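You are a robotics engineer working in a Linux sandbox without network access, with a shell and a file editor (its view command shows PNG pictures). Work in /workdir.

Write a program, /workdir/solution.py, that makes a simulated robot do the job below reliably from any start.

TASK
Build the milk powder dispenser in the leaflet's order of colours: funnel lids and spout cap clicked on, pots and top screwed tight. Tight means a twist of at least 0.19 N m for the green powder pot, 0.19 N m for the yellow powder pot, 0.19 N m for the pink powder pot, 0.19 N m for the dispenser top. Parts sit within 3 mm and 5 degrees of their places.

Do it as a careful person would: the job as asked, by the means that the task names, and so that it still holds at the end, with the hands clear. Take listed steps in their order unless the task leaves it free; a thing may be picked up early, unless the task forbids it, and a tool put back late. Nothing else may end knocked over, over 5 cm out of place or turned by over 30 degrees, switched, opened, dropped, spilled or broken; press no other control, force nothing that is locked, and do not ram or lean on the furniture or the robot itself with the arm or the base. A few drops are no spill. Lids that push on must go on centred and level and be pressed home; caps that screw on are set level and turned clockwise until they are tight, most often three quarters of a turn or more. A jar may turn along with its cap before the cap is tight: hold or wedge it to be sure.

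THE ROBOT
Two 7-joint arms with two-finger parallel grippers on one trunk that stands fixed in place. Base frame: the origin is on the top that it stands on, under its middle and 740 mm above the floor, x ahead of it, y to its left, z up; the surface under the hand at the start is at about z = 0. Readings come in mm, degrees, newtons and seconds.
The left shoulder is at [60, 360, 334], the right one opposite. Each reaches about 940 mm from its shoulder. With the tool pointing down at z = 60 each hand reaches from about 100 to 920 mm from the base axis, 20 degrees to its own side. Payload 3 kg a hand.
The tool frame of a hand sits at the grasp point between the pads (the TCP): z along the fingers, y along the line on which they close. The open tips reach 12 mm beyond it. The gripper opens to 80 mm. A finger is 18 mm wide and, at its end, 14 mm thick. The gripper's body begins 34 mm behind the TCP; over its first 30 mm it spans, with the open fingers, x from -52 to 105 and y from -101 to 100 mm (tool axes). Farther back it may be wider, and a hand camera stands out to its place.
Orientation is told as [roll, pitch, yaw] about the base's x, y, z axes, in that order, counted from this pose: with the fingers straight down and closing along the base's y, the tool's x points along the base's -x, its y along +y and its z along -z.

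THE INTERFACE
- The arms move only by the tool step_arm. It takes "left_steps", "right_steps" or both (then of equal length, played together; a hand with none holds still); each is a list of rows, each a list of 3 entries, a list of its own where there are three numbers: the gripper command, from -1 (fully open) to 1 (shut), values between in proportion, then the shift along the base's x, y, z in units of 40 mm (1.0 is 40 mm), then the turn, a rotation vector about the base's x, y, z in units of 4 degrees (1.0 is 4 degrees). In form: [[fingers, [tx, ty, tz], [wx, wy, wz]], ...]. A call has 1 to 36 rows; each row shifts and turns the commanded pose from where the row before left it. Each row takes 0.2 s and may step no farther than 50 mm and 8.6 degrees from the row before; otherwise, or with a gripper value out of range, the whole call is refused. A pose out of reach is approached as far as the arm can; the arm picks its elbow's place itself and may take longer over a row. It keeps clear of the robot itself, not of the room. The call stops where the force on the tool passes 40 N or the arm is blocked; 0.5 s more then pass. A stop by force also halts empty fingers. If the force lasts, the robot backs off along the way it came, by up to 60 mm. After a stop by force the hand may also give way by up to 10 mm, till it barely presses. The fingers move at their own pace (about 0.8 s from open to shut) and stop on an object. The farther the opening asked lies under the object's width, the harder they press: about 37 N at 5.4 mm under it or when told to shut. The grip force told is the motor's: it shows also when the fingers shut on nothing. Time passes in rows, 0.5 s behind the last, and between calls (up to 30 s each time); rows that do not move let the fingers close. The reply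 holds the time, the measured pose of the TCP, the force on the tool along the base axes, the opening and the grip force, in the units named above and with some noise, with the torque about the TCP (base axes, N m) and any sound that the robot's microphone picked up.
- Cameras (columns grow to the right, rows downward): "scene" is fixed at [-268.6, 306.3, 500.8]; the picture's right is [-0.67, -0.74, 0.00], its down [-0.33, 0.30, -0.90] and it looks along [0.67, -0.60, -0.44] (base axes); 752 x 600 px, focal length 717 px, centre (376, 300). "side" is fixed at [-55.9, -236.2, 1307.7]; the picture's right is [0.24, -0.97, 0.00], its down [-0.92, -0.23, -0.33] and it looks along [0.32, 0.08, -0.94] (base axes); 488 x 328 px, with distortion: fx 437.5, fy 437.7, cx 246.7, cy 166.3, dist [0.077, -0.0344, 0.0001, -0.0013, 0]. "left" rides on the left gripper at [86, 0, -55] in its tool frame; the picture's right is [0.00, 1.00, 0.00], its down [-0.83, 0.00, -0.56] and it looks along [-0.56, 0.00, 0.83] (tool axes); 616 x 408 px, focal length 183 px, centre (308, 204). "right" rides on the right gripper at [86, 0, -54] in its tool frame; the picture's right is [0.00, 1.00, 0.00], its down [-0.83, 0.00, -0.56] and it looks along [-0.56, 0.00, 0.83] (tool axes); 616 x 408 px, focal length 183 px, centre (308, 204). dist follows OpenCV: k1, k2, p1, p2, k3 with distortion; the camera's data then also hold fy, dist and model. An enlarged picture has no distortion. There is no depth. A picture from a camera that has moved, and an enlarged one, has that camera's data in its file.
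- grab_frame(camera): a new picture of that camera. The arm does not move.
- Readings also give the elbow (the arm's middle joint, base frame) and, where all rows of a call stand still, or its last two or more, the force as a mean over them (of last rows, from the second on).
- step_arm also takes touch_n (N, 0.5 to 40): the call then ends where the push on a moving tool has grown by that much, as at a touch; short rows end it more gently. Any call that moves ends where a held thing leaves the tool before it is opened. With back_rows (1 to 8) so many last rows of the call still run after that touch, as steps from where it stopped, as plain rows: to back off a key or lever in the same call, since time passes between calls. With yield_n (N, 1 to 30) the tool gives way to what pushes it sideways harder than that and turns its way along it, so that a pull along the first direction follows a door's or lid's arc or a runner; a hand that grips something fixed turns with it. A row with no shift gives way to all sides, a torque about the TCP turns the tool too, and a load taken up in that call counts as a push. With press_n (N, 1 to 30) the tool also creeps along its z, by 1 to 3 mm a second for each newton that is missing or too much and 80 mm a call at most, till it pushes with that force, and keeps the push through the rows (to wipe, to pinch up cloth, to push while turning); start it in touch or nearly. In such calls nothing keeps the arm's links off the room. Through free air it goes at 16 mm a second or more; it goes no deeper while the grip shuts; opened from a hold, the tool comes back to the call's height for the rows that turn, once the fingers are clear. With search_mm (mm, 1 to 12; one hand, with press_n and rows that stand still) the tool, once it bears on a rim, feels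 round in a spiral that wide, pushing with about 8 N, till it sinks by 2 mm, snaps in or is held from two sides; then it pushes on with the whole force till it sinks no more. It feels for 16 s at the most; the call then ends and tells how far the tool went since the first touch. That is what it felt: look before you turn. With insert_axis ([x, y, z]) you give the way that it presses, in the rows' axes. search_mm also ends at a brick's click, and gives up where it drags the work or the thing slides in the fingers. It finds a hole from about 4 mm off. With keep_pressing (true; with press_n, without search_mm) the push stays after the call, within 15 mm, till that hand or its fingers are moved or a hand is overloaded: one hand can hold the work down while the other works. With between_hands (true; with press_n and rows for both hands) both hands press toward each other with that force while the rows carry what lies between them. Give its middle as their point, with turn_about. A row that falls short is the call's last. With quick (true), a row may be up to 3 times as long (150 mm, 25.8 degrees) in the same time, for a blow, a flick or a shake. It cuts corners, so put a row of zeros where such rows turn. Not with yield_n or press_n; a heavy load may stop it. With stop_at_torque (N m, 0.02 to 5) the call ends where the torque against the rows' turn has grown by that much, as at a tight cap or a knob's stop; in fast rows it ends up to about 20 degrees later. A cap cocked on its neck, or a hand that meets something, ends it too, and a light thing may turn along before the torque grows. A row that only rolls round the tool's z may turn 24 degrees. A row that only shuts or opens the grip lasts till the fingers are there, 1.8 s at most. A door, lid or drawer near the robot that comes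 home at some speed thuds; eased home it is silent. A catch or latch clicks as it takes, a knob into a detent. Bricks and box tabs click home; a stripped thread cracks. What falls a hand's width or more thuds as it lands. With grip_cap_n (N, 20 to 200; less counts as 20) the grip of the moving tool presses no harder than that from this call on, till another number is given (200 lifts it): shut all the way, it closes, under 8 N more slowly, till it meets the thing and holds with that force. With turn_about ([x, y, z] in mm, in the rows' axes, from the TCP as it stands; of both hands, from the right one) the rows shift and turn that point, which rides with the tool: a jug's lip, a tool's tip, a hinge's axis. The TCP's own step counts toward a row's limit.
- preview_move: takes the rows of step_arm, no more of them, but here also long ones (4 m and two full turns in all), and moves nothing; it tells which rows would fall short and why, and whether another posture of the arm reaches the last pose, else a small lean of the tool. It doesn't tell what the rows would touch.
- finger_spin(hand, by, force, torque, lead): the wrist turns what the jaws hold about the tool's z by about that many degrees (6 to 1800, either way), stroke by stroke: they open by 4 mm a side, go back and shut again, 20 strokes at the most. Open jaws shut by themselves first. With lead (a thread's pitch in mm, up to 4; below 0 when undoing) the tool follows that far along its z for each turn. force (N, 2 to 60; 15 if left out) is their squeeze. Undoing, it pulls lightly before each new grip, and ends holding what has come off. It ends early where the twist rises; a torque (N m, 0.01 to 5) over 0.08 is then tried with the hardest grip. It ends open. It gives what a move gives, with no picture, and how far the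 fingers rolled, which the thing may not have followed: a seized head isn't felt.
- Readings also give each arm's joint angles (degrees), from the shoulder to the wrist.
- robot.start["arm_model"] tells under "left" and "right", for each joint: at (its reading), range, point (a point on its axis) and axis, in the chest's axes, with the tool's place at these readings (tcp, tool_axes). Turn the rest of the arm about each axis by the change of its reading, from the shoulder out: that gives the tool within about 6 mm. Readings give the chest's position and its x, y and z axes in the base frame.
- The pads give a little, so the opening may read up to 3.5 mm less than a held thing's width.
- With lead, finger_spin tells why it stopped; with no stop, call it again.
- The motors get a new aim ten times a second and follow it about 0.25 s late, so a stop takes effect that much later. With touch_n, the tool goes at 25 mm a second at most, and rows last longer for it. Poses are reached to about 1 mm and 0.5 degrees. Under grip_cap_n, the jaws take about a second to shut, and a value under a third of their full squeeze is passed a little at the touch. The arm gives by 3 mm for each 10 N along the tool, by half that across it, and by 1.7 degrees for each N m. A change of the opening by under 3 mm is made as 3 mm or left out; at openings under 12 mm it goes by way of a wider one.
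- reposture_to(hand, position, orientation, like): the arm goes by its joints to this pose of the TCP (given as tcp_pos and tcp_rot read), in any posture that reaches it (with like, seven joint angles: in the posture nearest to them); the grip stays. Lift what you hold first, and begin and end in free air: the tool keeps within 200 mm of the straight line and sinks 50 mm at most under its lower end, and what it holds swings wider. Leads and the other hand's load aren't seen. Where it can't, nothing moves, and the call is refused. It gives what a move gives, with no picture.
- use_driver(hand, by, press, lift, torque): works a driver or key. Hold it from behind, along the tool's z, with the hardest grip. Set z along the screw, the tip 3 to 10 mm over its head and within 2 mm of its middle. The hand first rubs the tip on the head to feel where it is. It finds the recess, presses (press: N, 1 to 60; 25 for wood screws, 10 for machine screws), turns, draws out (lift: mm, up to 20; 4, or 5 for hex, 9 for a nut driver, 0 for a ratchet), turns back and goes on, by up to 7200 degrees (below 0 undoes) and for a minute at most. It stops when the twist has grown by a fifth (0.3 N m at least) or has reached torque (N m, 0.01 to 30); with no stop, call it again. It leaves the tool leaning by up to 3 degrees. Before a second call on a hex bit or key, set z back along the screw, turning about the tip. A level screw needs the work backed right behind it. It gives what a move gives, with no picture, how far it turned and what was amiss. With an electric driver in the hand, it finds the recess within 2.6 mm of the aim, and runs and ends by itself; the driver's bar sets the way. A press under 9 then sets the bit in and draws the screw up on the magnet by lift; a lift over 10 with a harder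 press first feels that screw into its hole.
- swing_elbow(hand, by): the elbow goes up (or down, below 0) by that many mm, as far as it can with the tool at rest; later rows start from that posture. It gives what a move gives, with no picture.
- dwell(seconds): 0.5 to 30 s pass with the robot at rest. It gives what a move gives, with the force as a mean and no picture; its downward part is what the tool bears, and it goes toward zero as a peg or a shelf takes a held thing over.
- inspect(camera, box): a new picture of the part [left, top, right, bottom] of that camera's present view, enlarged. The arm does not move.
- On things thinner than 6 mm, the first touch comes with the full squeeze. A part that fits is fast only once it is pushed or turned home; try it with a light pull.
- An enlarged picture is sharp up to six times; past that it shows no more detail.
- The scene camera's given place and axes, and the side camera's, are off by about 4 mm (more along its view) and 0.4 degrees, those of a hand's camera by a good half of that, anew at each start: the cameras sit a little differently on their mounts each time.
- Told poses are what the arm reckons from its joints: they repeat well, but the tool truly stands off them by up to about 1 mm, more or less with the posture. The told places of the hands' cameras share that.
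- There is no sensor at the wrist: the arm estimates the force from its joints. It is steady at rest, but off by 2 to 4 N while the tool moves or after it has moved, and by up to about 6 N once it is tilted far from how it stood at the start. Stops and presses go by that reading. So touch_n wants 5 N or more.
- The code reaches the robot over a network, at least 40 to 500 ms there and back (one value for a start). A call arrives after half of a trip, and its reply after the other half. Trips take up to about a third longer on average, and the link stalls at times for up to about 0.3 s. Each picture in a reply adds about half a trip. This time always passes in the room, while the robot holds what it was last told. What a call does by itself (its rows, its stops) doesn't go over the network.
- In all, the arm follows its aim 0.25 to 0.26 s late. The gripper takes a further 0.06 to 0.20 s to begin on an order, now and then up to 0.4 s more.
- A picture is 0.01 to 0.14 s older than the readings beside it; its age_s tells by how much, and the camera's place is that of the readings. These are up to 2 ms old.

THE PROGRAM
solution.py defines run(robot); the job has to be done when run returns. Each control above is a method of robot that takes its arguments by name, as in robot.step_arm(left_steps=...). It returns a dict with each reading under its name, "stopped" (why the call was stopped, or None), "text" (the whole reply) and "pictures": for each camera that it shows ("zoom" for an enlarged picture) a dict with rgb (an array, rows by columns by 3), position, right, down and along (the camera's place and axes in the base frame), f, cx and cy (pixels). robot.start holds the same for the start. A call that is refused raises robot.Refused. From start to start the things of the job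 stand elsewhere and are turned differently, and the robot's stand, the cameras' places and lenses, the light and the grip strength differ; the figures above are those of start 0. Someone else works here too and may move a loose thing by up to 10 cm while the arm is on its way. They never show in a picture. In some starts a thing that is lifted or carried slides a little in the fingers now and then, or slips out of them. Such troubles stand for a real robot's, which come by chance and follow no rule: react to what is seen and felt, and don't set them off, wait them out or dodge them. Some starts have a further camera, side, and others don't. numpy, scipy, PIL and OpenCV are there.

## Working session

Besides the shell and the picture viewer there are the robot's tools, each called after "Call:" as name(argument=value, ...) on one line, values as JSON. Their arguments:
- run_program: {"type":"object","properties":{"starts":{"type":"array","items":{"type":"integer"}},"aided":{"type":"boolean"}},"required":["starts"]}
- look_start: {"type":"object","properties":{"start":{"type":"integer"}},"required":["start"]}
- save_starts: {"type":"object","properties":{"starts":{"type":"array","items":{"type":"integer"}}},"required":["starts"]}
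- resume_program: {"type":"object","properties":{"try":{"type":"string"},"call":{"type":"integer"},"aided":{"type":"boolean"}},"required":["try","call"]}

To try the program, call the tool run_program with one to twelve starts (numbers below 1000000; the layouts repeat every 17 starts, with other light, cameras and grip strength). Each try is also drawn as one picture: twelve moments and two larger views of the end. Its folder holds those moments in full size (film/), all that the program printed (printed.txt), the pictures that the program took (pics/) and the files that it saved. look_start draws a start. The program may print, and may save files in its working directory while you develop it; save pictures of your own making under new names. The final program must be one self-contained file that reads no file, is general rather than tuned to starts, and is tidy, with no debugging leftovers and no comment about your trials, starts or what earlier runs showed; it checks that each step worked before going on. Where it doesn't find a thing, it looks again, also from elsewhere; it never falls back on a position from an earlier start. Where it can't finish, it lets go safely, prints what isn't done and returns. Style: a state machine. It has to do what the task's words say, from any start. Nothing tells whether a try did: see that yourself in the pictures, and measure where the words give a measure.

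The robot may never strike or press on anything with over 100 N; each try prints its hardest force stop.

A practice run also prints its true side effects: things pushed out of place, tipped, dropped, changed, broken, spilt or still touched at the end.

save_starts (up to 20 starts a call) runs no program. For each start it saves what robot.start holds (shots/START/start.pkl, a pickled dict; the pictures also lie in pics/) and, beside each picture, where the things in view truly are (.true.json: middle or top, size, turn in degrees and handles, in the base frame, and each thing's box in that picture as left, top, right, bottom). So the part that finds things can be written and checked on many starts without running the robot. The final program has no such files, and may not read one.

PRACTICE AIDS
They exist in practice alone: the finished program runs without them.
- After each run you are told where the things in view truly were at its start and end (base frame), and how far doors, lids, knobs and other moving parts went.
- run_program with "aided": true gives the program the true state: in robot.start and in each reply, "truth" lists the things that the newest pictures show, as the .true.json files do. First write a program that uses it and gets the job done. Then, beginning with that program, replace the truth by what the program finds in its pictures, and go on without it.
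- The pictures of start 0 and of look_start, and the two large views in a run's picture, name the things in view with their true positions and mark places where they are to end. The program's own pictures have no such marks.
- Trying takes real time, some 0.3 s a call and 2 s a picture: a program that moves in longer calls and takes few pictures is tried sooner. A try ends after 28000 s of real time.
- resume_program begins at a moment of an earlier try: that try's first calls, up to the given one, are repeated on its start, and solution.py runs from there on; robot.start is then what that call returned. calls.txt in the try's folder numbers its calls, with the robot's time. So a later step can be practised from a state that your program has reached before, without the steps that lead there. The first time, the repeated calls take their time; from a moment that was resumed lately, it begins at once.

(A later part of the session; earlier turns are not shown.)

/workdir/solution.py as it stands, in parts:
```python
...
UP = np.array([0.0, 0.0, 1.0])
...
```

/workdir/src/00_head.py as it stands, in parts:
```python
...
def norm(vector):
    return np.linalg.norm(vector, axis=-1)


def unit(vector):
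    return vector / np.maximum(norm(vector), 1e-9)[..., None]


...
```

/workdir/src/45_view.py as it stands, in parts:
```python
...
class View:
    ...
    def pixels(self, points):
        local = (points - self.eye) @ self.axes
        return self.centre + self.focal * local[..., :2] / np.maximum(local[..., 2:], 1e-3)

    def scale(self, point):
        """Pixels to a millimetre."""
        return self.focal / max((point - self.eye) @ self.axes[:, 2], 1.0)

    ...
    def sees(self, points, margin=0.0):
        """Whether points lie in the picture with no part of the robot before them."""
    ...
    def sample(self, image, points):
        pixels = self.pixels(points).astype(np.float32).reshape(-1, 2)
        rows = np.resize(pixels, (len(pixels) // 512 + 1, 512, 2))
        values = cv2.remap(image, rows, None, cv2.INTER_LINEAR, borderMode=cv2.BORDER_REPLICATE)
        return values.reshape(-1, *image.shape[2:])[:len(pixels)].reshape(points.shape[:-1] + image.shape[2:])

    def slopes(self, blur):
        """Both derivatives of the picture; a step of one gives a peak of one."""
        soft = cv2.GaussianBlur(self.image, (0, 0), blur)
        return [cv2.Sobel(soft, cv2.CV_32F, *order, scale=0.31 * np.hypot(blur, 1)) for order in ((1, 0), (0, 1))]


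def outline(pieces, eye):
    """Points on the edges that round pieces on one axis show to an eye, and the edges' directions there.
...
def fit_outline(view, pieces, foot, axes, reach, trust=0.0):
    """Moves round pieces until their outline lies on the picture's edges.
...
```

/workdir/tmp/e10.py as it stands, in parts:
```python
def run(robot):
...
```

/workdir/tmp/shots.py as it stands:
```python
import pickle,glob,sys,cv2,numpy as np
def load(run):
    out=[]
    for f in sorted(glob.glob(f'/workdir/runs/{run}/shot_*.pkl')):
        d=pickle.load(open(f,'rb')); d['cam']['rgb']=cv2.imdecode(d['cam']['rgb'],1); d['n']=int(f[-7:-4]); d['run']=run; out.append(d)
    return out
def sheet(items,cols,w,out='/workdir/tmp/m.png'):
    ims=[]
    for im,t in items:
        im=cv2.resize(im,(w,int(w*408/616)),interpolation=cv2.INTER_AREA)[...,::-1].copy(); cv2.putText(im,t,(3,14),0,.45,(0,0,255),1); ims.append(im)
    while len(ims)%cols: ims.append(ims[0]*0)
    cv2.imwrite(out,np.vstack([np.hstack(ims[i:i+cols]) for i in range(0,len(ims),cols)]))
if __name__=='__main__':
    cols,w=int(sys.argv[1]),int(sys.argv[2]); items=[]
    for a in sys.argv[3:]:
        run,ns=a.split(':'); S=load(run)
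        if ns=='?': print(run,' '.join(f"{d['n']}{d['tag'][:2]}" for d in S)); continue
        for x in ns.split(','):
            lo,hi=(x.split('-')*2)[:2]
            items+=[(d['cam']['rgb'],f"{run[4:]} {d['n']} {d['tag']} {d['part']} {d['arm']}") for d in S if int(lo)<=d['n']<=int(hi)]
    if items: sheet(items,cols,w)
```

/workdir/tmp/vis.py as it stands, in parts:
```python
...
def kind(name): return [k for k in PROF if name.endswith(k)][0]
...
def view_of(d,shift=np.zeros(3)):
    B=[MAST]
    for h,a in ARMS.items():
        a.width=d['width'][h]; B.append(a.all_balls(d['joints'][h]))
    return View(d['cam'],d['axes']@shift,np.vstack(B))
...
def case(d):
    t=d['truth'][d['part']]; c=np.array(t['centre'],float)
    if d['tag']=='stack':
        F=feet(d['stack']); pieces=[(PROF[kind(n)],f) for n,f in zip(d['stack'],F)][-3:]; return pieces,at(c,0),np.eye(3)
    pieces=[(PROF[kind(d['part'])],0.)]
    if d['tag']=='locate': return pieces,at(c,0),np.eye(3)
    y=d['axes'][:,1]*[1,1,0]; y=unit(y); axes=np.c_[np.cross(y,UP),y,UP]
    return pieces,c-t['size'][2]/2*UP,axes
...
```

View /workdir/tmp/m.png

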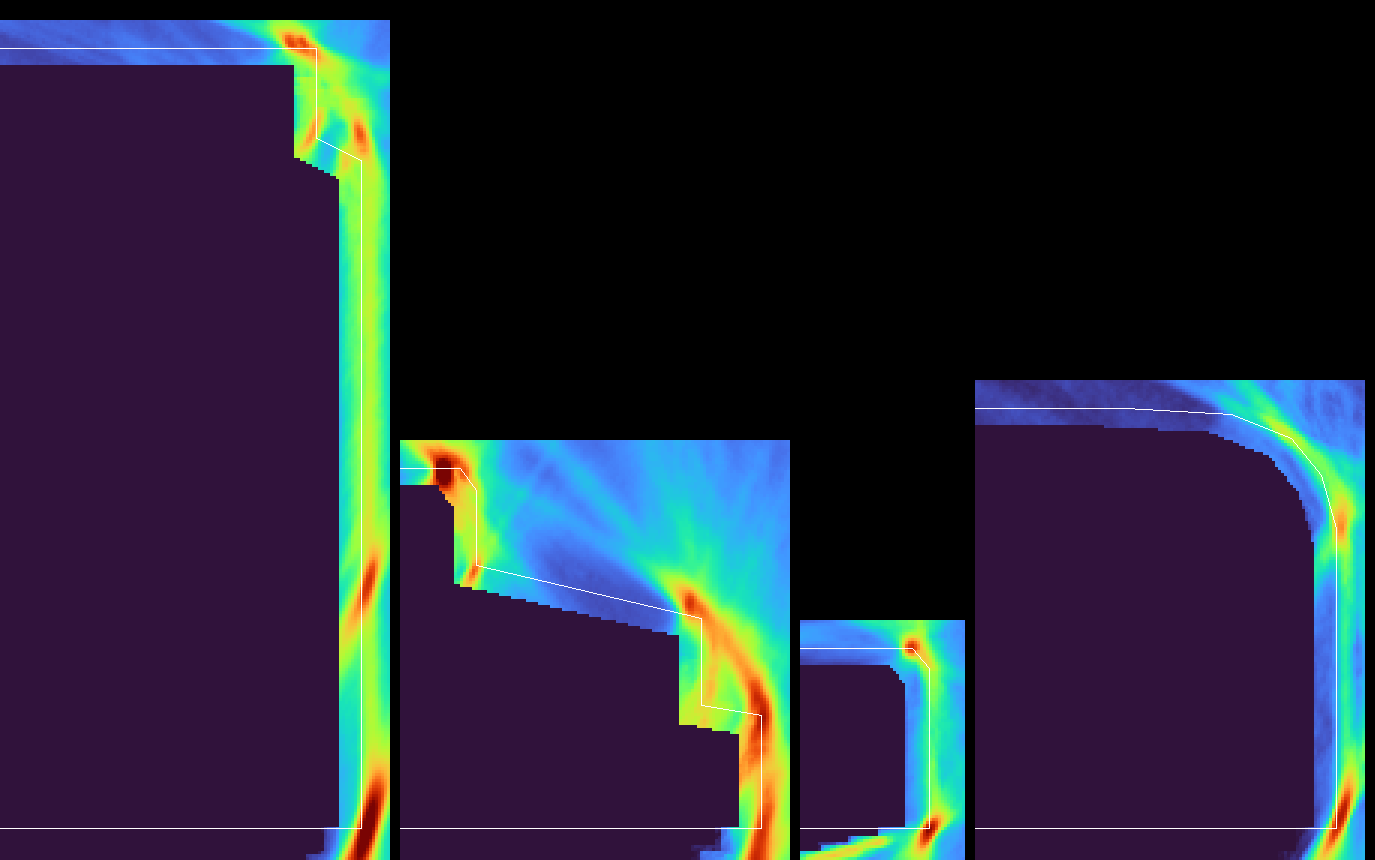

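```bash
cd /workdir; cat > tmp/prof_now.py <<'E'
PROF={
'powder pot':[(0,0,0),(29.2,0,1),(29.2,16.4,1),(29,46,1),(25.4,46,1),(25.4,50.5,0),(24.5,52,1),(0,52,0)],
'funnel lid':[(0,0,0),(29,0,1),(29,7.4,1),(25.3,8,0),(25.3,13,0),(24.2,15,1),(9.8,17.2,1),(9.8,23,0),(9,24,0),(7.8,24,1),(0,24,0)],
'spout cap':[(0,0,0),(13.7,0,1),(13.7,10.7,0),(12.6,12,1),(0,12,0)],
'dispenser top':[(0,0,0),(29.3,0,1),(29.3,20,1),(28,23.5,0),(25.6,26.3,0),(22,27.6,0),(15,28,0),(0,28,0)]}
E
cat > tmp/profopt.py <<'E'
from vis import *
import vis
Ks=sys.argv[1].split(','); runs=sys.argv[2:]
D=[d for r in runs for d in load(r) if d['tag'] in('locate','hand','stack')]
for K in [k for k in PROF if k.split()[-1] in Ks]:
    DD=[d for d in D if kind(d['part'])==K and not d['truth'][d['part']]['tilt']]; V=[view_of(d) for d in DD]
    for it in range(5):
        C=[]
        for d,v in zip(DD,V):
            pieces,foot,axes=case(d); f=fit_outline(v,pieces,foot,axes,(6,6,6,0)); o=f.foot+pieces[-1][1]*UP
            C.append((v,o,v.slopes(max(.25*v.scale(o),.7)),f.quality,(f.foot-foot)@d['axes']))
        print(K,it,'q %.3f'%np.mean([c[3] for c in C]),[tuple(round(float(x),2) for x in p) for p in PROF[K]],flush=True)
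        prof=np.array(PROF[K],float); new=prof.copy()
        g=np.stack(np.meshgrid(np.arange(-.6,.61,.1),np.arange(-1,1.01,.1)),-1).reshape(-1,2)
        for k in range(1,len(prof)-1):
            S=np.zeros(len(g)); n=0
            for v,o,sl,_,_ in C:
                P,T,rim=outline([(prof,0)],v.eye-o); m=(abs(norm(P[:,:2])-prof[k,0])<1e-6)&(abs(P[:,2]-prof[k,1])<1e-6)&v.sees(o+P)
                if not m.any(): continue
                P,T=P[m],T[m]; run=unit(v.pixels(o+P+.1*T)-v.pixels(o+P)); Q=o+P+g[:,:1,None]*unit(P*[1,1,0])+g[:,1:,None]*UP
                du,dv=(v.sample(s,Q) for s in sl); st=np.maximum(norm(du*run[:,1:]-dv*run[:,:1])-norm(du*run[:,:1]+dv*run[:,1:]),0)
                S+=(st/(st+.12)).sum(1); n+=len(P)
            if n<30: continue
            S=S/n-.01*(g**2).sum(1)-(9*abs(g[:,1]) if prof[k,1] in(0,prof[-1,1]) else 0); b=np.argmax(S); new[k,:2]+=g[b]
            if it==4: print('   ',k,new[k],'n',n,'score %.2f'%S[b])
        new[:,1]=np.maximum.accumulate(new[:,1]); PROF[K]=[tuple(p) for p in new]
    for key in sorted({(d['run'],d['arm']) for d in DD}):
        print('  ',key,{tag:np.round([c[4][2] for c,d in zip(C,DD) if (d['run'],d['arm'])==key and d['tag']==tag],1).tolist() for tag in('locate','hand','stack')})
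E
cd tmp; export OPENBLAS_NUM_THREADS=1; (python3 profopt.py pot,cap 011_start1 011_start5 011_start12 011_start0 > /tmp/a.txt 2>&1 & python3 profopt.py lid,top 011_start1 011_start5 011_start12 011_start0 > /tmp/b.txt 2>&1; wait); cat /tmp/a.txt /tmp/b.txt | grep -v ' [123] q'
```

```text
powder pot 0 q 0.591 [(0.0, 0.0, 0.0), (29.2, 0.0, 1.0), (29.2, 16.4, 1.0), (29.0, 46.0, 1.0), (25.4, 46.0, 1.0), (25.4, 50.5, 0.0), (24.5, 52.0, 1.0), (0.0, 52.0, 0.0)]
powder pot 4 q 0.603 [(0.0, 0.0, 0.0), (29.0, 0.0, 1.0), (29.1, 16.3, 1.0), (28.6, 46.3, 1.0), (25.6, 46.3, 1.0), (24.9, 51.5, 0.0), (24.7, 52.0, 1.0), (0.0, 52.0, 0.0)]
    1 [29. -0.  1.] n 923 score 0.74
    2 [29.1 16.4  1. ] n 986 score 0.62
    3 [28.6 46.3  1. ] n 1813 score 0.51
    4 [25.6 46.3  1. ] n 1275 score 0.52
    5 [24.8 51.9  0. ] n 275 score 0.50
    6 [24.7 52.   1. ] n 2736 score 0.51
   ('011_start0', 'right') {'locate': [-2.8], 'hand': [-2.8, -2.3], 'stack': [-2.0]}
   ('011_start1', 'left') {'locate': [-1.3], 'hand': [-1.3, -1.3], 'stack': [-0.3, -0.7]}
   ('011_start1', 'right') {'locate': [-2.1, -1.8, -2.5], 'hand': [-2.2, -1.9, -1.7, -1.9, -2.5, -2.5], 'stack': [-1.8, -1.3, -2.2, -3.1, -2.6]}
   ('011_start12', 'left') {'locate': [2.9], 'hand': [2.2, 2.7], 'stack': []}
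   ('011_start12', 'right') {'locate': [0.4, 0.3], 'hand': [0.3, 0.7], 'stack': [0.6]}
   ('011_start5', 'left') {'locate': [0.0], 'hand': [-0.4, -0.9], 'stack': [0.7]}
   ('011_start5', 'right') {'locate': [-5.2], 'hand': [-4.9, -5.9], 'stack': []}
spout cap 0 q 0.613 [(0.0, 0.0, 0.0), (13.7, 0.0, 1.0), (13.7, 10.7, 0.0), (12.6, 12.0, 1.0), (0.0, 12.0, 0.0)]
spout cap 4 q 0.616 [(0.0, 0.0, 0.0), (13.8, 0.0, 1.0), (13.2, 11.0, 0.0), (12.4, 12.0, 1.0), (0.0, 12.0, 0.0)]
    1 [13.7 -0.   1. ] n 134 score 0.70
    2 [13.4 10.5  0. ] n 55 score 0.71
    3 [12.4 12.   1. ] n 275 score 0.54
   ('011_start1', 'right') {'locate': [-4.0, -3.6], 'hand': [2.4, -3.9, -3.2, -3.3], 'stack': [-4.0, -4.4]}
funnel lid 0 q 0.599 [(0.0, 0.0, 0.0), (29.0, 0.0, 1.0), (29.0, 7.4, 1.0), (25.3, 8.0, 0.0), (25.3, 13.0, 0.0), (24.2, 15.0, 1.0), (9.8, 17.2, 1.0), (9.8, 23.0, 0.0), (9.0, 24.0, 0.0), (7.8, 24.0, 1.0), (0.0, 24.0, 0.0)]
funnel lid 4 q 0.633 [(0.0, 0.0, 0.0), (29.0, 0.0, 1.0), (29.0, 7.0, 1.0), (25.8, 8.9, 0.0), (25.5, 13.5, 0.0), (24.2, 15.2, 1.0), (9.8, 17.2, 1.0), (8.0, 22.6, 0.0), (7.9, 24.0, 0.0), (7.9, 24.0, 1.0), (0.0, 24.0, 0.0)]
    1 [29. -0.  1.] n 886 score 0.54
    2 [29.  7.  1.] n 1747 score 0.67
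    3 [25.9  9.   0. ] n 94 score 0.53
    4 [25.5 13.5  0. ] n 740 score 0.60
    5 [24.2 15.1  1. ] n 2374 score 0.54
    6 [ 9.8 17.2  1. ] n 871 score 0.46
    7 [ 7.8 23.6  0. ] n 122 score 0.77
    8 [ 7.9 24.   0. ] n 1955 score 0.79
    9 [ 7.9 24.   1. ] n 1955 score 0.79
   ('011_start0', 'right') {'locate': [-2.9], 'hand': [0.6, 0.6], 'stack': [-2.9, -3.4]}
   ('011_start1', 'left') {'locate': [-1.6, -1.4], 'hand': [2.1, 1.9], 'stack': [-1.3, -1.7]}
   ('011_start1', 'right') {'locate': [-2.3, -1.9], 'hand': [-0.4, 1.7, 0.1, 1.6], 'stack': [-2.8, -2.4, -2.5, -3.3, -2.6, -4.0]}
   ('011_start12', 'right') {'locate': [0.4], 'hand': [3.7, 1.3], 'stack': [0.7, 0.6]}
   ('011_start5', 'left') {'locate': [-0.4, -0.3], 'hand': [1.5, 2.7, 2.8, 2.7], 'stack': [-0.4]}
   ('011_start5', 'right') {'locate': [], 'hand': [], 'stack': [-5.8]}
dispenser top 0 q 0.672 [(0.0, 0.0, 0.0), (29.3, 0.0, 1.0), (29.3, 20.0, 1.0), (28.0, 23.5, 0.0), (25.6, 26.3, 0.0), (22.0, 27.6, 0.0), (15.0, 28.0, 0.0), (0.0, 28.0, 0.0)]
dispenser top 4 q 0.684 [(0.0, 0.0, 0.0), (29.3, 0.0, 1.0), (29.5, 20.0, 1.0), (28.0, 23.0, 0.0), (25.3, 26.6, 0.0), (22.0, 27.6, 0.0), (15.0, 28.0, 0.0), (0.0, 28.0, 0.0)]
    1 [29.3 -0.   1. ] n 109 score 0.74
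    2 [29.5 20.   1. ] n 149 score 0.53
    4 [25.3 26.6  0. ] n 105 score 0.69
   ('011_start1', 'right') {'locate': [0.7], 'hand': [-0.6, -0.2], 'stack': [-0.5]}
```

```bash
cd /workdir; ls runs/013_start13/pics/*right.png | tr '\n' ' ' | sed 's/runs.013_start13.pics.//g'; python3 - <<'E'
import cv2,glob,numpy as np
F=sorted(glob.glob('/workdir/runs/013_start13/pics/*right.png'))
sel=[F[i] for i in (4,12,20,28)]
print(sel)
ims=[cv2.resize(np.clip(cv2.imread(f)[170:330,208:408]*1.5,0,255).astype(np.uint8),None,fx=4,fy=4,interpolation=cv2.INTER_CUBIC) for f in sel]
cv2.imwrite('/workdir/tmp/m.png',np.vstack([np.hstack(ims[:2]),np.hstack(ims[2:])]))
E
```

```text
000_right.png 001_right.png 004_right.png 010_right.png 015_right.png 021_right.png 025_right.png 034_right.png 039_right.png 045_right.png 049_right.png 058_right.png 063_right.png 069_right.png 073_right.png 082_right.png 087_right.png 093_right.png 097_right.png 106_right.png 111_right.png 117_right.png 121_right.png 128_right.png 132_right.png 138_right.png 141_right.png 147_right.png 152_right.png 158_right.png 161_right.png 167_right.png 171_right.png 177_right.png 180_right.png 186_right.png 190_right.png ['/workdir/runs/013_start13/pics/015_right.png', '/workdir/runs/013_start13/pics/063_right.png', '/workdir/runs/013_start13/pics/111_right.png', '/workdir/runs/013_start13/pics/152_right.png']
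```

View /workdir/tmp/m.png

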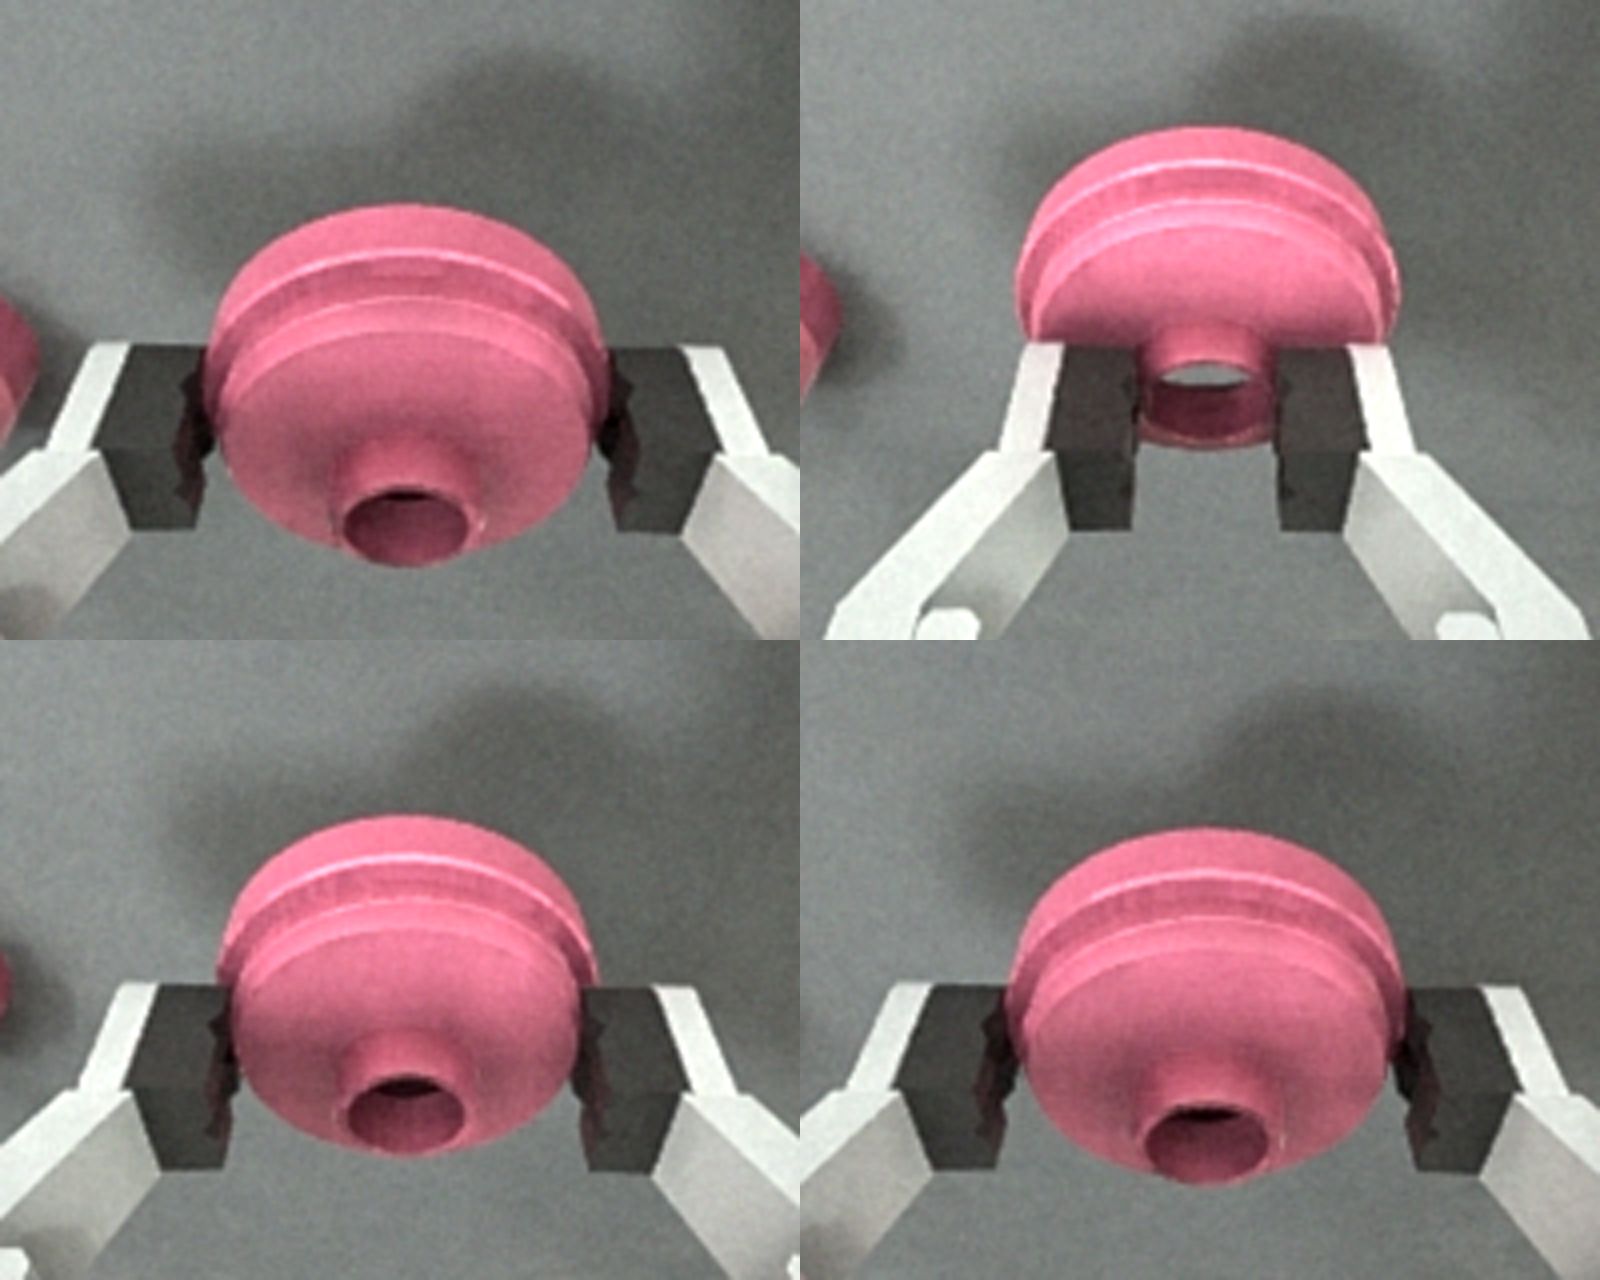

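```bash
cd /workdir && wc -l src/*.py tmp/*.py && cat tmp/build_truth.sh && cat src/00_head.py src/10_arm.py src/15_parts.py
```

```text
    87 src/00_head.py
   141 src/10_arm.py
   106 src/15_parts.py
   162 src/20_room.py
    90 src/30_rig.py
   200 src/40_plan.py
   142 src/45_view.py
   256 src/60_job.py
    50 tmp/devlib.py
    17 tmp/diag.py
    20 tmp/diag2.py
    28 tmp/e1.py
    21 tmp/e10.py
    40 tmp/e2.py
    12 tmp/e3.py
    27 tmp/e4.py
    28 tmp/e5.py
    44 tmp/e6.py
    13 tmp/e7.py
    27 tmp/e8.py
    57 tmp/e9.py
    68 tmp/eyes_truth.py
    61 tmp/kin.py
    67 tmp/mock.py
     1 tmp/model.py
    14 tmp/mont.py
    19 tmp/prof.py
    20 tmp/prof2.py
     5 tmp/prof_now.py
    28 tmp/profopt.py
    28 tmp/rzmap.py
    20 tmp/sheet.py
    21 tmp/shots.py
    28 tmp/t_caps.py
    32 tmp/t_geo.py
    19 tmp/t_hand.py
    12 tmp/t_k2.py
     8 tmp/t_kin.py
     8 tmp/t_trk.py
    50 tmp/vis.py
  2077 total
cd /workdir; cat src/00_head.py src/10_arm.py src/15_parts.py src/20_room.py src/30_rig.py src/40_plan.py tmp/eyes_truth.py src/60_job.py > solution.py
"""Builds the milk powder dispenser with two arms. Units: mm, degrees, N, N m."""
from dataclasses import dataclass
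from itertools import islice

import cv2
import numpy as np
from scipy.optimize import minimize
from scipy.spatial.transform import Rotation

UP = np.array([0.0, 0.0, 1.0])


class Trouble(Exception):
    """A step did not work; the job looks at the table again and retries."""


# ------------------------------------------------------------------ geometry

def _turn(angle, i, j):
    a = np.radians(np.asarray(angle, float))
    m = np.zeros(a.shape + (3, 3))
    m[..., 3 - i - j, 3 - i - j] = 1
    m[..., i, i] = m[..., j, j] = np.cos(a)
    m[..., j, i] = np.sin(a)
    m[..., i, j] = -np.sin(a)
    return m


def rot_x(angle):
    return _turn(angle, 1, 2)


def rot_y(angle):
    return _turn(angle, 2, 0)


def rot_z(angle):
    return _turn(angle, 0, 1)


def rot_vec(vector):
    return Rotation.from_rotvec(np.array(vector, float), degrees=True).as_matrix()


def vec_of(matrix):
    return Rotation.from_matrix(np.array(matrix)).as_rotvec(degrees=True)


def wrap(angle):
    return (np.asarray(angle) + 180.0) % 360.0 - 180.0


def norm(vector):
    return np.linalg.norm(vector, axis=-1)


def unit(vector):
    return vector / np.maximum(norm(vector), 1e-9)[..., None]


def at(xy, z):
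    return np.array([xy[0], xy[1], z], float)


TOOL_DOWN = np.diag([-1.0, 1.0, -1.0])


def tool_axes(yaw, lean=0.0):
    """Fingers down; a positive lean lowers the camera's side, 90 is level with the camera below."""
    return rot_z(yaw) @ TOOL_DOWN @ rot_y(-np.asarray(lean, float))


def balls(*capsules):
    """Rows of x, y, z, radius that fill capsules given as (end, end, radius)."""
    rows = []
    for a, b, radius in capsules:
        count = int(np.ceil(norm(np.subtract(b, a)) / (0.9 * radius))) + 1
        rows += [[*point, radius] for point in np.linspace(a, b, count)]
    return np.array(rows, float).reshape(-1, 4)


def gap_between(a, b):
    """Least gap between each set of balls in a and the balls in b."""
    ca, cb = a[..., :3], b[..., :3]
    square = (ca * ca).sum(-1)[..., :, None] + (cb * cb).sum(-1)[..., None, :] - 2 * ca @ np.swapaxes(cb, -1, -2)
    return (np.sqrt(np.maximum(square, 0)) - a[..., :, None, 3] - b[..., None, :, 3]).min((-1, -2))


# ---------------------------------------------------------------------- arms

LINK_TABLE = ((0, 0, 0), (0, 0, -90), (0, 316, 90), (82.5, 0, 90), (-82.5, 384, -90), (0, 0, 90), (88, 0, 90))
TOOL_LENGTH = 207.0
JOINT_SIGN = np.array([1, 1, 1, -1, 1, -1, 1])
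JOINT_ZERO = np.array([0, 0, 0, 0, 0, 180.0, 180.0])
JOINT_LEVER = np.radians([600, 700, 450, 550, 280, 260, 115])

FOOT = ((0, balls(((0, 0, -310), (0, 0, -230), 76), ((0, 0, -200), (0, 0, -100), 61),
                  ((-95, 35, -300), (-95, -35, -300), 62), ((-60, 0, -270), (-60, 0, -270), 72))),
        (1, balls(((0, -70, 0), (0, 0, 0), 60), ((0, -50, -40), (0, 0, -120), 58))))
UPPER_ARM = ((2, balls(((0, 0, 70), (0, 0, 70), 60), ((0, -50, 45), (0, -120, 0), 58), ((0, -160, 0), (0, -200, 0), 58))),
             (3, balls(((0, 0, -75), (82, 55, 0), 57), ((82, 0, 0), (82, 0, 0), 57))))
FOREARM = ((4, balls(((0, 0, 55), (-82, 75, 0), 57))),
           (5, balls(((0, 0, -260), (0, 0, -215), 56), ((0, 35, -185), (0, 72, -135), 42), ((0, 82, -105), (0, 88, -45), 38))))
WRIST = ((5, balls(((0, 45, 0), (0, 85, 0), 50))),
         (6, balls(((0, 0, -3), (44, 0, 0), 50), ((88, 40, 0), (88, -80, 0), 46))))
PALM = balls(((13, -91, -44), (13, 91, -44), 10), ((-13, -91, -44), (-13, 91, -44), 10),
             ((0, -74, -72), (0, 74, -72), 31),
             ((14, 87, -62), (16, 85, -92), 16), ((-14, 87, -62), (-16, 85, -92), 16),
             ((14, -87, -62), (16, -85, -92), 16), ((-14, -87, -62), (-16, -85, -92), 16),
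             ((-40, 7, -53), (-40, 7, -72), 14), ((-40, -7, -53), (-40, -7, -72), 14),
             ((92, 0, -62), (92, 0, -62), 21), ((40, 0, -92), (70, 0, -77), 12),
             ((18, -65, -126), (-18, -65, -126), 25), ((0, 60, -112), (0, 88, -108), 19))
FINGER = np.array([[0, 7, 4, 9.5], [0, 9, -8, 10.5], [0, 16, -24, 13]], float)
MAST = balls(((0, 0, 0), (0, 0, 30), 57), ((-10, 0, 110), (-175, 0, 880), 26), ((-190, 0, 930), (-170, 0, 1000), 110),
             ((-100, 0, 102), (-20, 0, 102), 36), ((0, 14, 100), (62, 14, 100), 17), ((0, -14, 100), (62, -14, 100), 17))
NO_LOAD = np.zeros((0, 4))


def placed(local, pos, axes):
    """Balls given in a frame, in the base frame."""
    centres = pos[..., None, :] + local[:, :3] @ np.swapaxes(axes, -1, -2)
    return np.concatenate([centres, np.broadcast_to(local[:, 3:], centres.shape[:-1] + (1,))], -1)


class Arm:
    """Kinematics, shape and last readings of one arm. The left one mirrors the right one."""

    def __init__(self, name, start):
        model = start["arm_model"][name]
        self.name = name
        self.mirror = np.array([1.0, -1.0 if name == "left" else 1.0, 1.0])
        self.shoulder = np.array(model["point"][0]) + np.array(start["chest position"])
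        self.low, self.high = np.array(model["range"]).T
        self.opening = 80.0
        self.load = NO_LOAD
        self.read(start)

    def read(self, reply):
        get = lambda key: np.array(reply[f"{self.name}_{key}"], float)
        self.pos, self.joints = get("tcp_pos"), get("joint angles")
        self.axes = Rotation.from_euler("xyz", get("tcp_rot"), degrees=True).as_matrix() @ TOOL_DOWN
        self.force, self.moment, self.width = get("wrist_force"), get("moment"), float(get("grip_width"))

    def frames(self, joints):
        q = np.asarray(joints, float) * JOINT_SIGN + JOINT_ZERO
        axes = np.broadcast_to(np.diag(self.mirror), q.shape[:-1] + (3, 3))
        pos = np.broadcast_to(self.shoulder, q.shape[:-1] + (3,))
        chain = [(pos, axes)]
        for i, (a, d, twist) in enumerate(LINK_TABLE):
            pos = pos + a * axes[..., 0]
            axes = axes @ rot_x(twist) @ rot_z(q[..., i])
            pos = pos + d * axes[..., 2]
            chain.append((pos, axes))
        return chain + [(pos + TOOL_LENGTH * axes[..., 2], axes * self.mirror)]

    def tool(self, joints):
        return self.frames(joints)[-1]

    def slack(self, joints):
        """Degrees left to the nearest joint end."""
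        return np.minimum(joints - self.low, self.high - joints).min(-1)

    def postures(self, pos, axes, step=6.0, slack=3.0):
        """Joint angles that reach one tool pose, sampled along the last joint."""
        last = np.arange(self.low[6] + slack + 1, self.high[6] - slack, step)
        axes = self.mirror[:, None] * axes * self.mirror
        wrist_axes = axes @ rot_z(-last - 180) @ rot_x(-90)
        back = TOOL_LENGTH * axes[:, 2] + 88 * wrist_axes[..., 0] - (pos - self.shoulder) * self.mirror
        upper, fore = complex(-82.5, -316), complex(-82.5, 384)
        found = []
        with np.errstate(invalid="ignore"):
            bend = np.arccos((abs(upper) ** 2 + abs(fore) ** 2 - (back * back).sum(-1)) / (2 * abs(upper) * abs(fore)))
            heading = np.angle(fore) - bend
            reach = abs(upper) * np.exp(1j * heading) - fore
            q4 = wrap(np.degrees(np.angle(upper) - heading))
            local = np.einsum("nji,nj->ni", wrist_axes, back)
            roll = np.degrees(np.arcsin(local[:, 2] / reach.real))
            for q5 in (roll, wrap(180 - roll)):
                q6 = np.degrees(np.arctan2(reach.imag, reach.real * np.cos(np.radians(q5)))
                                - np.arctan2(local[:, 1], local[:, 0]))
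                lower = rot_x(90) @ rot_z(q4) @ rot_x(-90) @ rot_z(q5) @ rot_x(90) @ rot_z(q6)
                m = wrist_axes @ np.swapaxes(lower, -1, -2)
                q1 = np.degrees(np.arctan2(m[:, 1, 2], m[:, 0, 2]))
                q2 = np.degrees(np.arccos(np.clip(m[:, 2, 2], -1, 1)))
                q3 = np.degrees(np.arctan2(m[:, 2, 1], -m[:, 2, 0]))
                j6 = wrap(107 - q6) + 73
                found.append(np.stack([q1, q2, q3, -q4, q5, j6, last], -1))
                found.append(np.stack([wrap(q1 + 180), -q2, wrap(q3 + 180), -q4, q5, j6, last], -1))
            found = np.concatenate(found)
            return found[self.slack(found) >= slack]

    def follow(self, joints, shift=(0, 0, 0), turn=(0, 0, 0)):
        """Postures along a straight move, with the least joint motion as the robot picks them."""
        joints = np.array(joints, float)
        pos0, axes0 = self.tool(joints)
        count = int(np.ceil(max(np.max(norm(shift)) / 12, norm(turn) / 8, 1)))
        path = [joints]
        for part in np.arange(1, count + 1) / count:
            for _ in range(2):
                chain = self.frames(joints)
                pos, axes = chain[-1]
                spin = np.stack([a[..., 2] for _, a in chain[1:8]], -2) * JOINT_SIGN[:, None] * self.mirror[1]
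                lever = pos[..., None, :] - np.stack([p for p, _ in chain[1:8]], -2)
                jacobian = np.concatenate([np.cross(spin, lever), 200 * spin], -1)
                twist = np.radians(vec_of(rot_vec(part * np.array(turn)) @ axes0 @ np.swapaxes(axes, -1, -2)))
                error = np.concatenate([pos0 + part * np.array(shift) - pos, 200 * twist], -1)
                square = np.swapaxes(jacobian, -1, -2) @ jacobian + 4 * np.eye(6)
                joints = joints + np.degrees(jacobian @ np.linalg.solve(square, error[..., None]))[..., 0]
            path.append(joints)
        return np.stack(path, -2)

    def hand_balls(self, pos, axes, opening=None, load=None):
        """Palm first, then the fingers, then what they hold."""
        finger = FINGER + [0, (self.width if opening is None else opening) / 2, 0, 0]
        local = [PALM * [*self.mirror, 1], finger, finger * [1, -1, 1, 1], self.load if load is None else load]
        return placed(np.vstack(local), pos, axes)

    def link_balls(self, joints):
        """Balls of the foot, the upper arm, the forearm and the wrist, and the tool's pose."""
        chain = self.frames(joints)
        groups = [np.concatenate([placed(local, *chain[i]) for i, local in group], -2)
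                  for group in (FOOT, UPPER_ARM, FOREARM, WRIST)]
        return groups, chain[-1]

    def all_balls(self, joints=None, opening=None):
        groups, tool = self.link_balls(self.joints if joints is None else joints)
        return np.concatenate(groups + [self.hand_balls(*tool, opening)], -2)


# --------------------------------------------------------------------- parts

@dataclass(frozen=True)
class Kind:
    """A round part. Heights count from its foot; lands and seats from the foot of the part it goes on."""
    name: str
    radius: float
    height: float
    grip_height: float
    grip_width: float
    opening: float
    lands: float
    seats: float
    screws: bool

    def grip_level(self, lean):
        """A leaning hand grips higher, as the corners of its pads hang lower."""
        return self.grip_height + 10 * abs(np.sin(np.radians(lean)))


POT = Kind("powder pot", 29.0, 52.0, 36.0, 58.0, 80.0, 13.4, 8.0, True)
LID = Kind("funnel lid", 29.0, 24.0, 20.5, 50.0, 76.0, 47.0, 46.0, False)
CAP = Kind("spout cap", 13.5, 12.0, 14.5, 27.0, 50.0, 19.0, 17.5, False)
TOP = Kind("dispenser top", 29.0, 28.0, 24.0, 58.0, 80.0, 13.4, 8.0, True)
COLOURS = ("blue", "green", "yellow", "pink")


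@dataclass(eq=False)
class Part:
    kind: Kind
    colour: str
    xy: np.ndarray = None
    foot: float = 0.0

    @property
    def name(self):
        return self.kind.name if self.colour == "white" else f"{self.colour} {self.kind.name}"

    @property
    def top(self):
        return self.foot + self.kind.height

    def posts(self):
        """Upright cylinders that enclose the part: x, y, radius, top."""
        if self.kind is LID:
            return [[*self.xy, 29.0, self.foot + 9], [*self.xy, 25.0, self.foot + 16], [*self.xy, 11.0, self.top]]
        return [[*self.xy, self.kind.radius, self.top]]


@dataclass
class Grip:
    """How a part sits in the hand: its foot and its upward axis in the tool frame."""
    part: Part
    foot: np.ndarray
    up: np.ndarray

    def balls(self):
        kind = self.part.kind
        size = min(12.0, kind.height / 2 + 1)
        across = np.array([np.cross([0, 1, 0], self.up), [0, 1, 0]])
        ring = rot_z(np.arange(0, 360, 45))[:, :2, 0] @ across * (kind.radius - size + 1)
        levels = np.linspace(size - 1, kind.height - size + 1, int(kind.height / 30) + 1)
        return np.array([[*(self.foot + level * self.up + point), size] for level in levels for point in ring])

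    def tool_pose(self, foot, axes):
        """The pose nearest to the given axes that sets the part upright with its foot there."""
        up = axes @ self.up
        swing = np.cross(up, UP)
        axes = rot_vec(unit(swing) * np.degrees(np.arctan2(norm(swing), up @ UP))) @ axes
        return foot - axes @ self.foot, axes


class Table:
    """What is known of the things on the table."""

    def __init__(self):
        self.parts = [Part(kind, colour) for colour in COLOURS for kind in (POT, LID)]
        self.parts += [Part(CAP, "white"), Part(TOP, "white")]
        self.stack = []
        self.vacated = []
        self.grip = None
        self.leaflet = None

    @property
    def held(self):
        return self.grip and self.grip.part

    def part(self, kind, colour):
        return next(p for p in self.parts if p.kind is kind and p.colour == colour)

    def loose(self):
        return [p for p in self.parts if p not in self.stack and p is not self.held]

    def move_stack(self, xy):
        for part in self.stack:
            part.xy = np.array(xy[:2], float)

    def seat_of(self, part):
        """The part of the stack that this one goes on."""
        return next(p for p in reversed(self.stack) if p.kind is (POT if part.kind is LID else LID) and p is not part)

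    def posts(self, without=()):
        shown = [p for p in self.parts if p.xy is not None and p is not self.held and p not in without]
        return np.array([post for p in shown for post in p.posts()], float).reshape(-1, 4)
```

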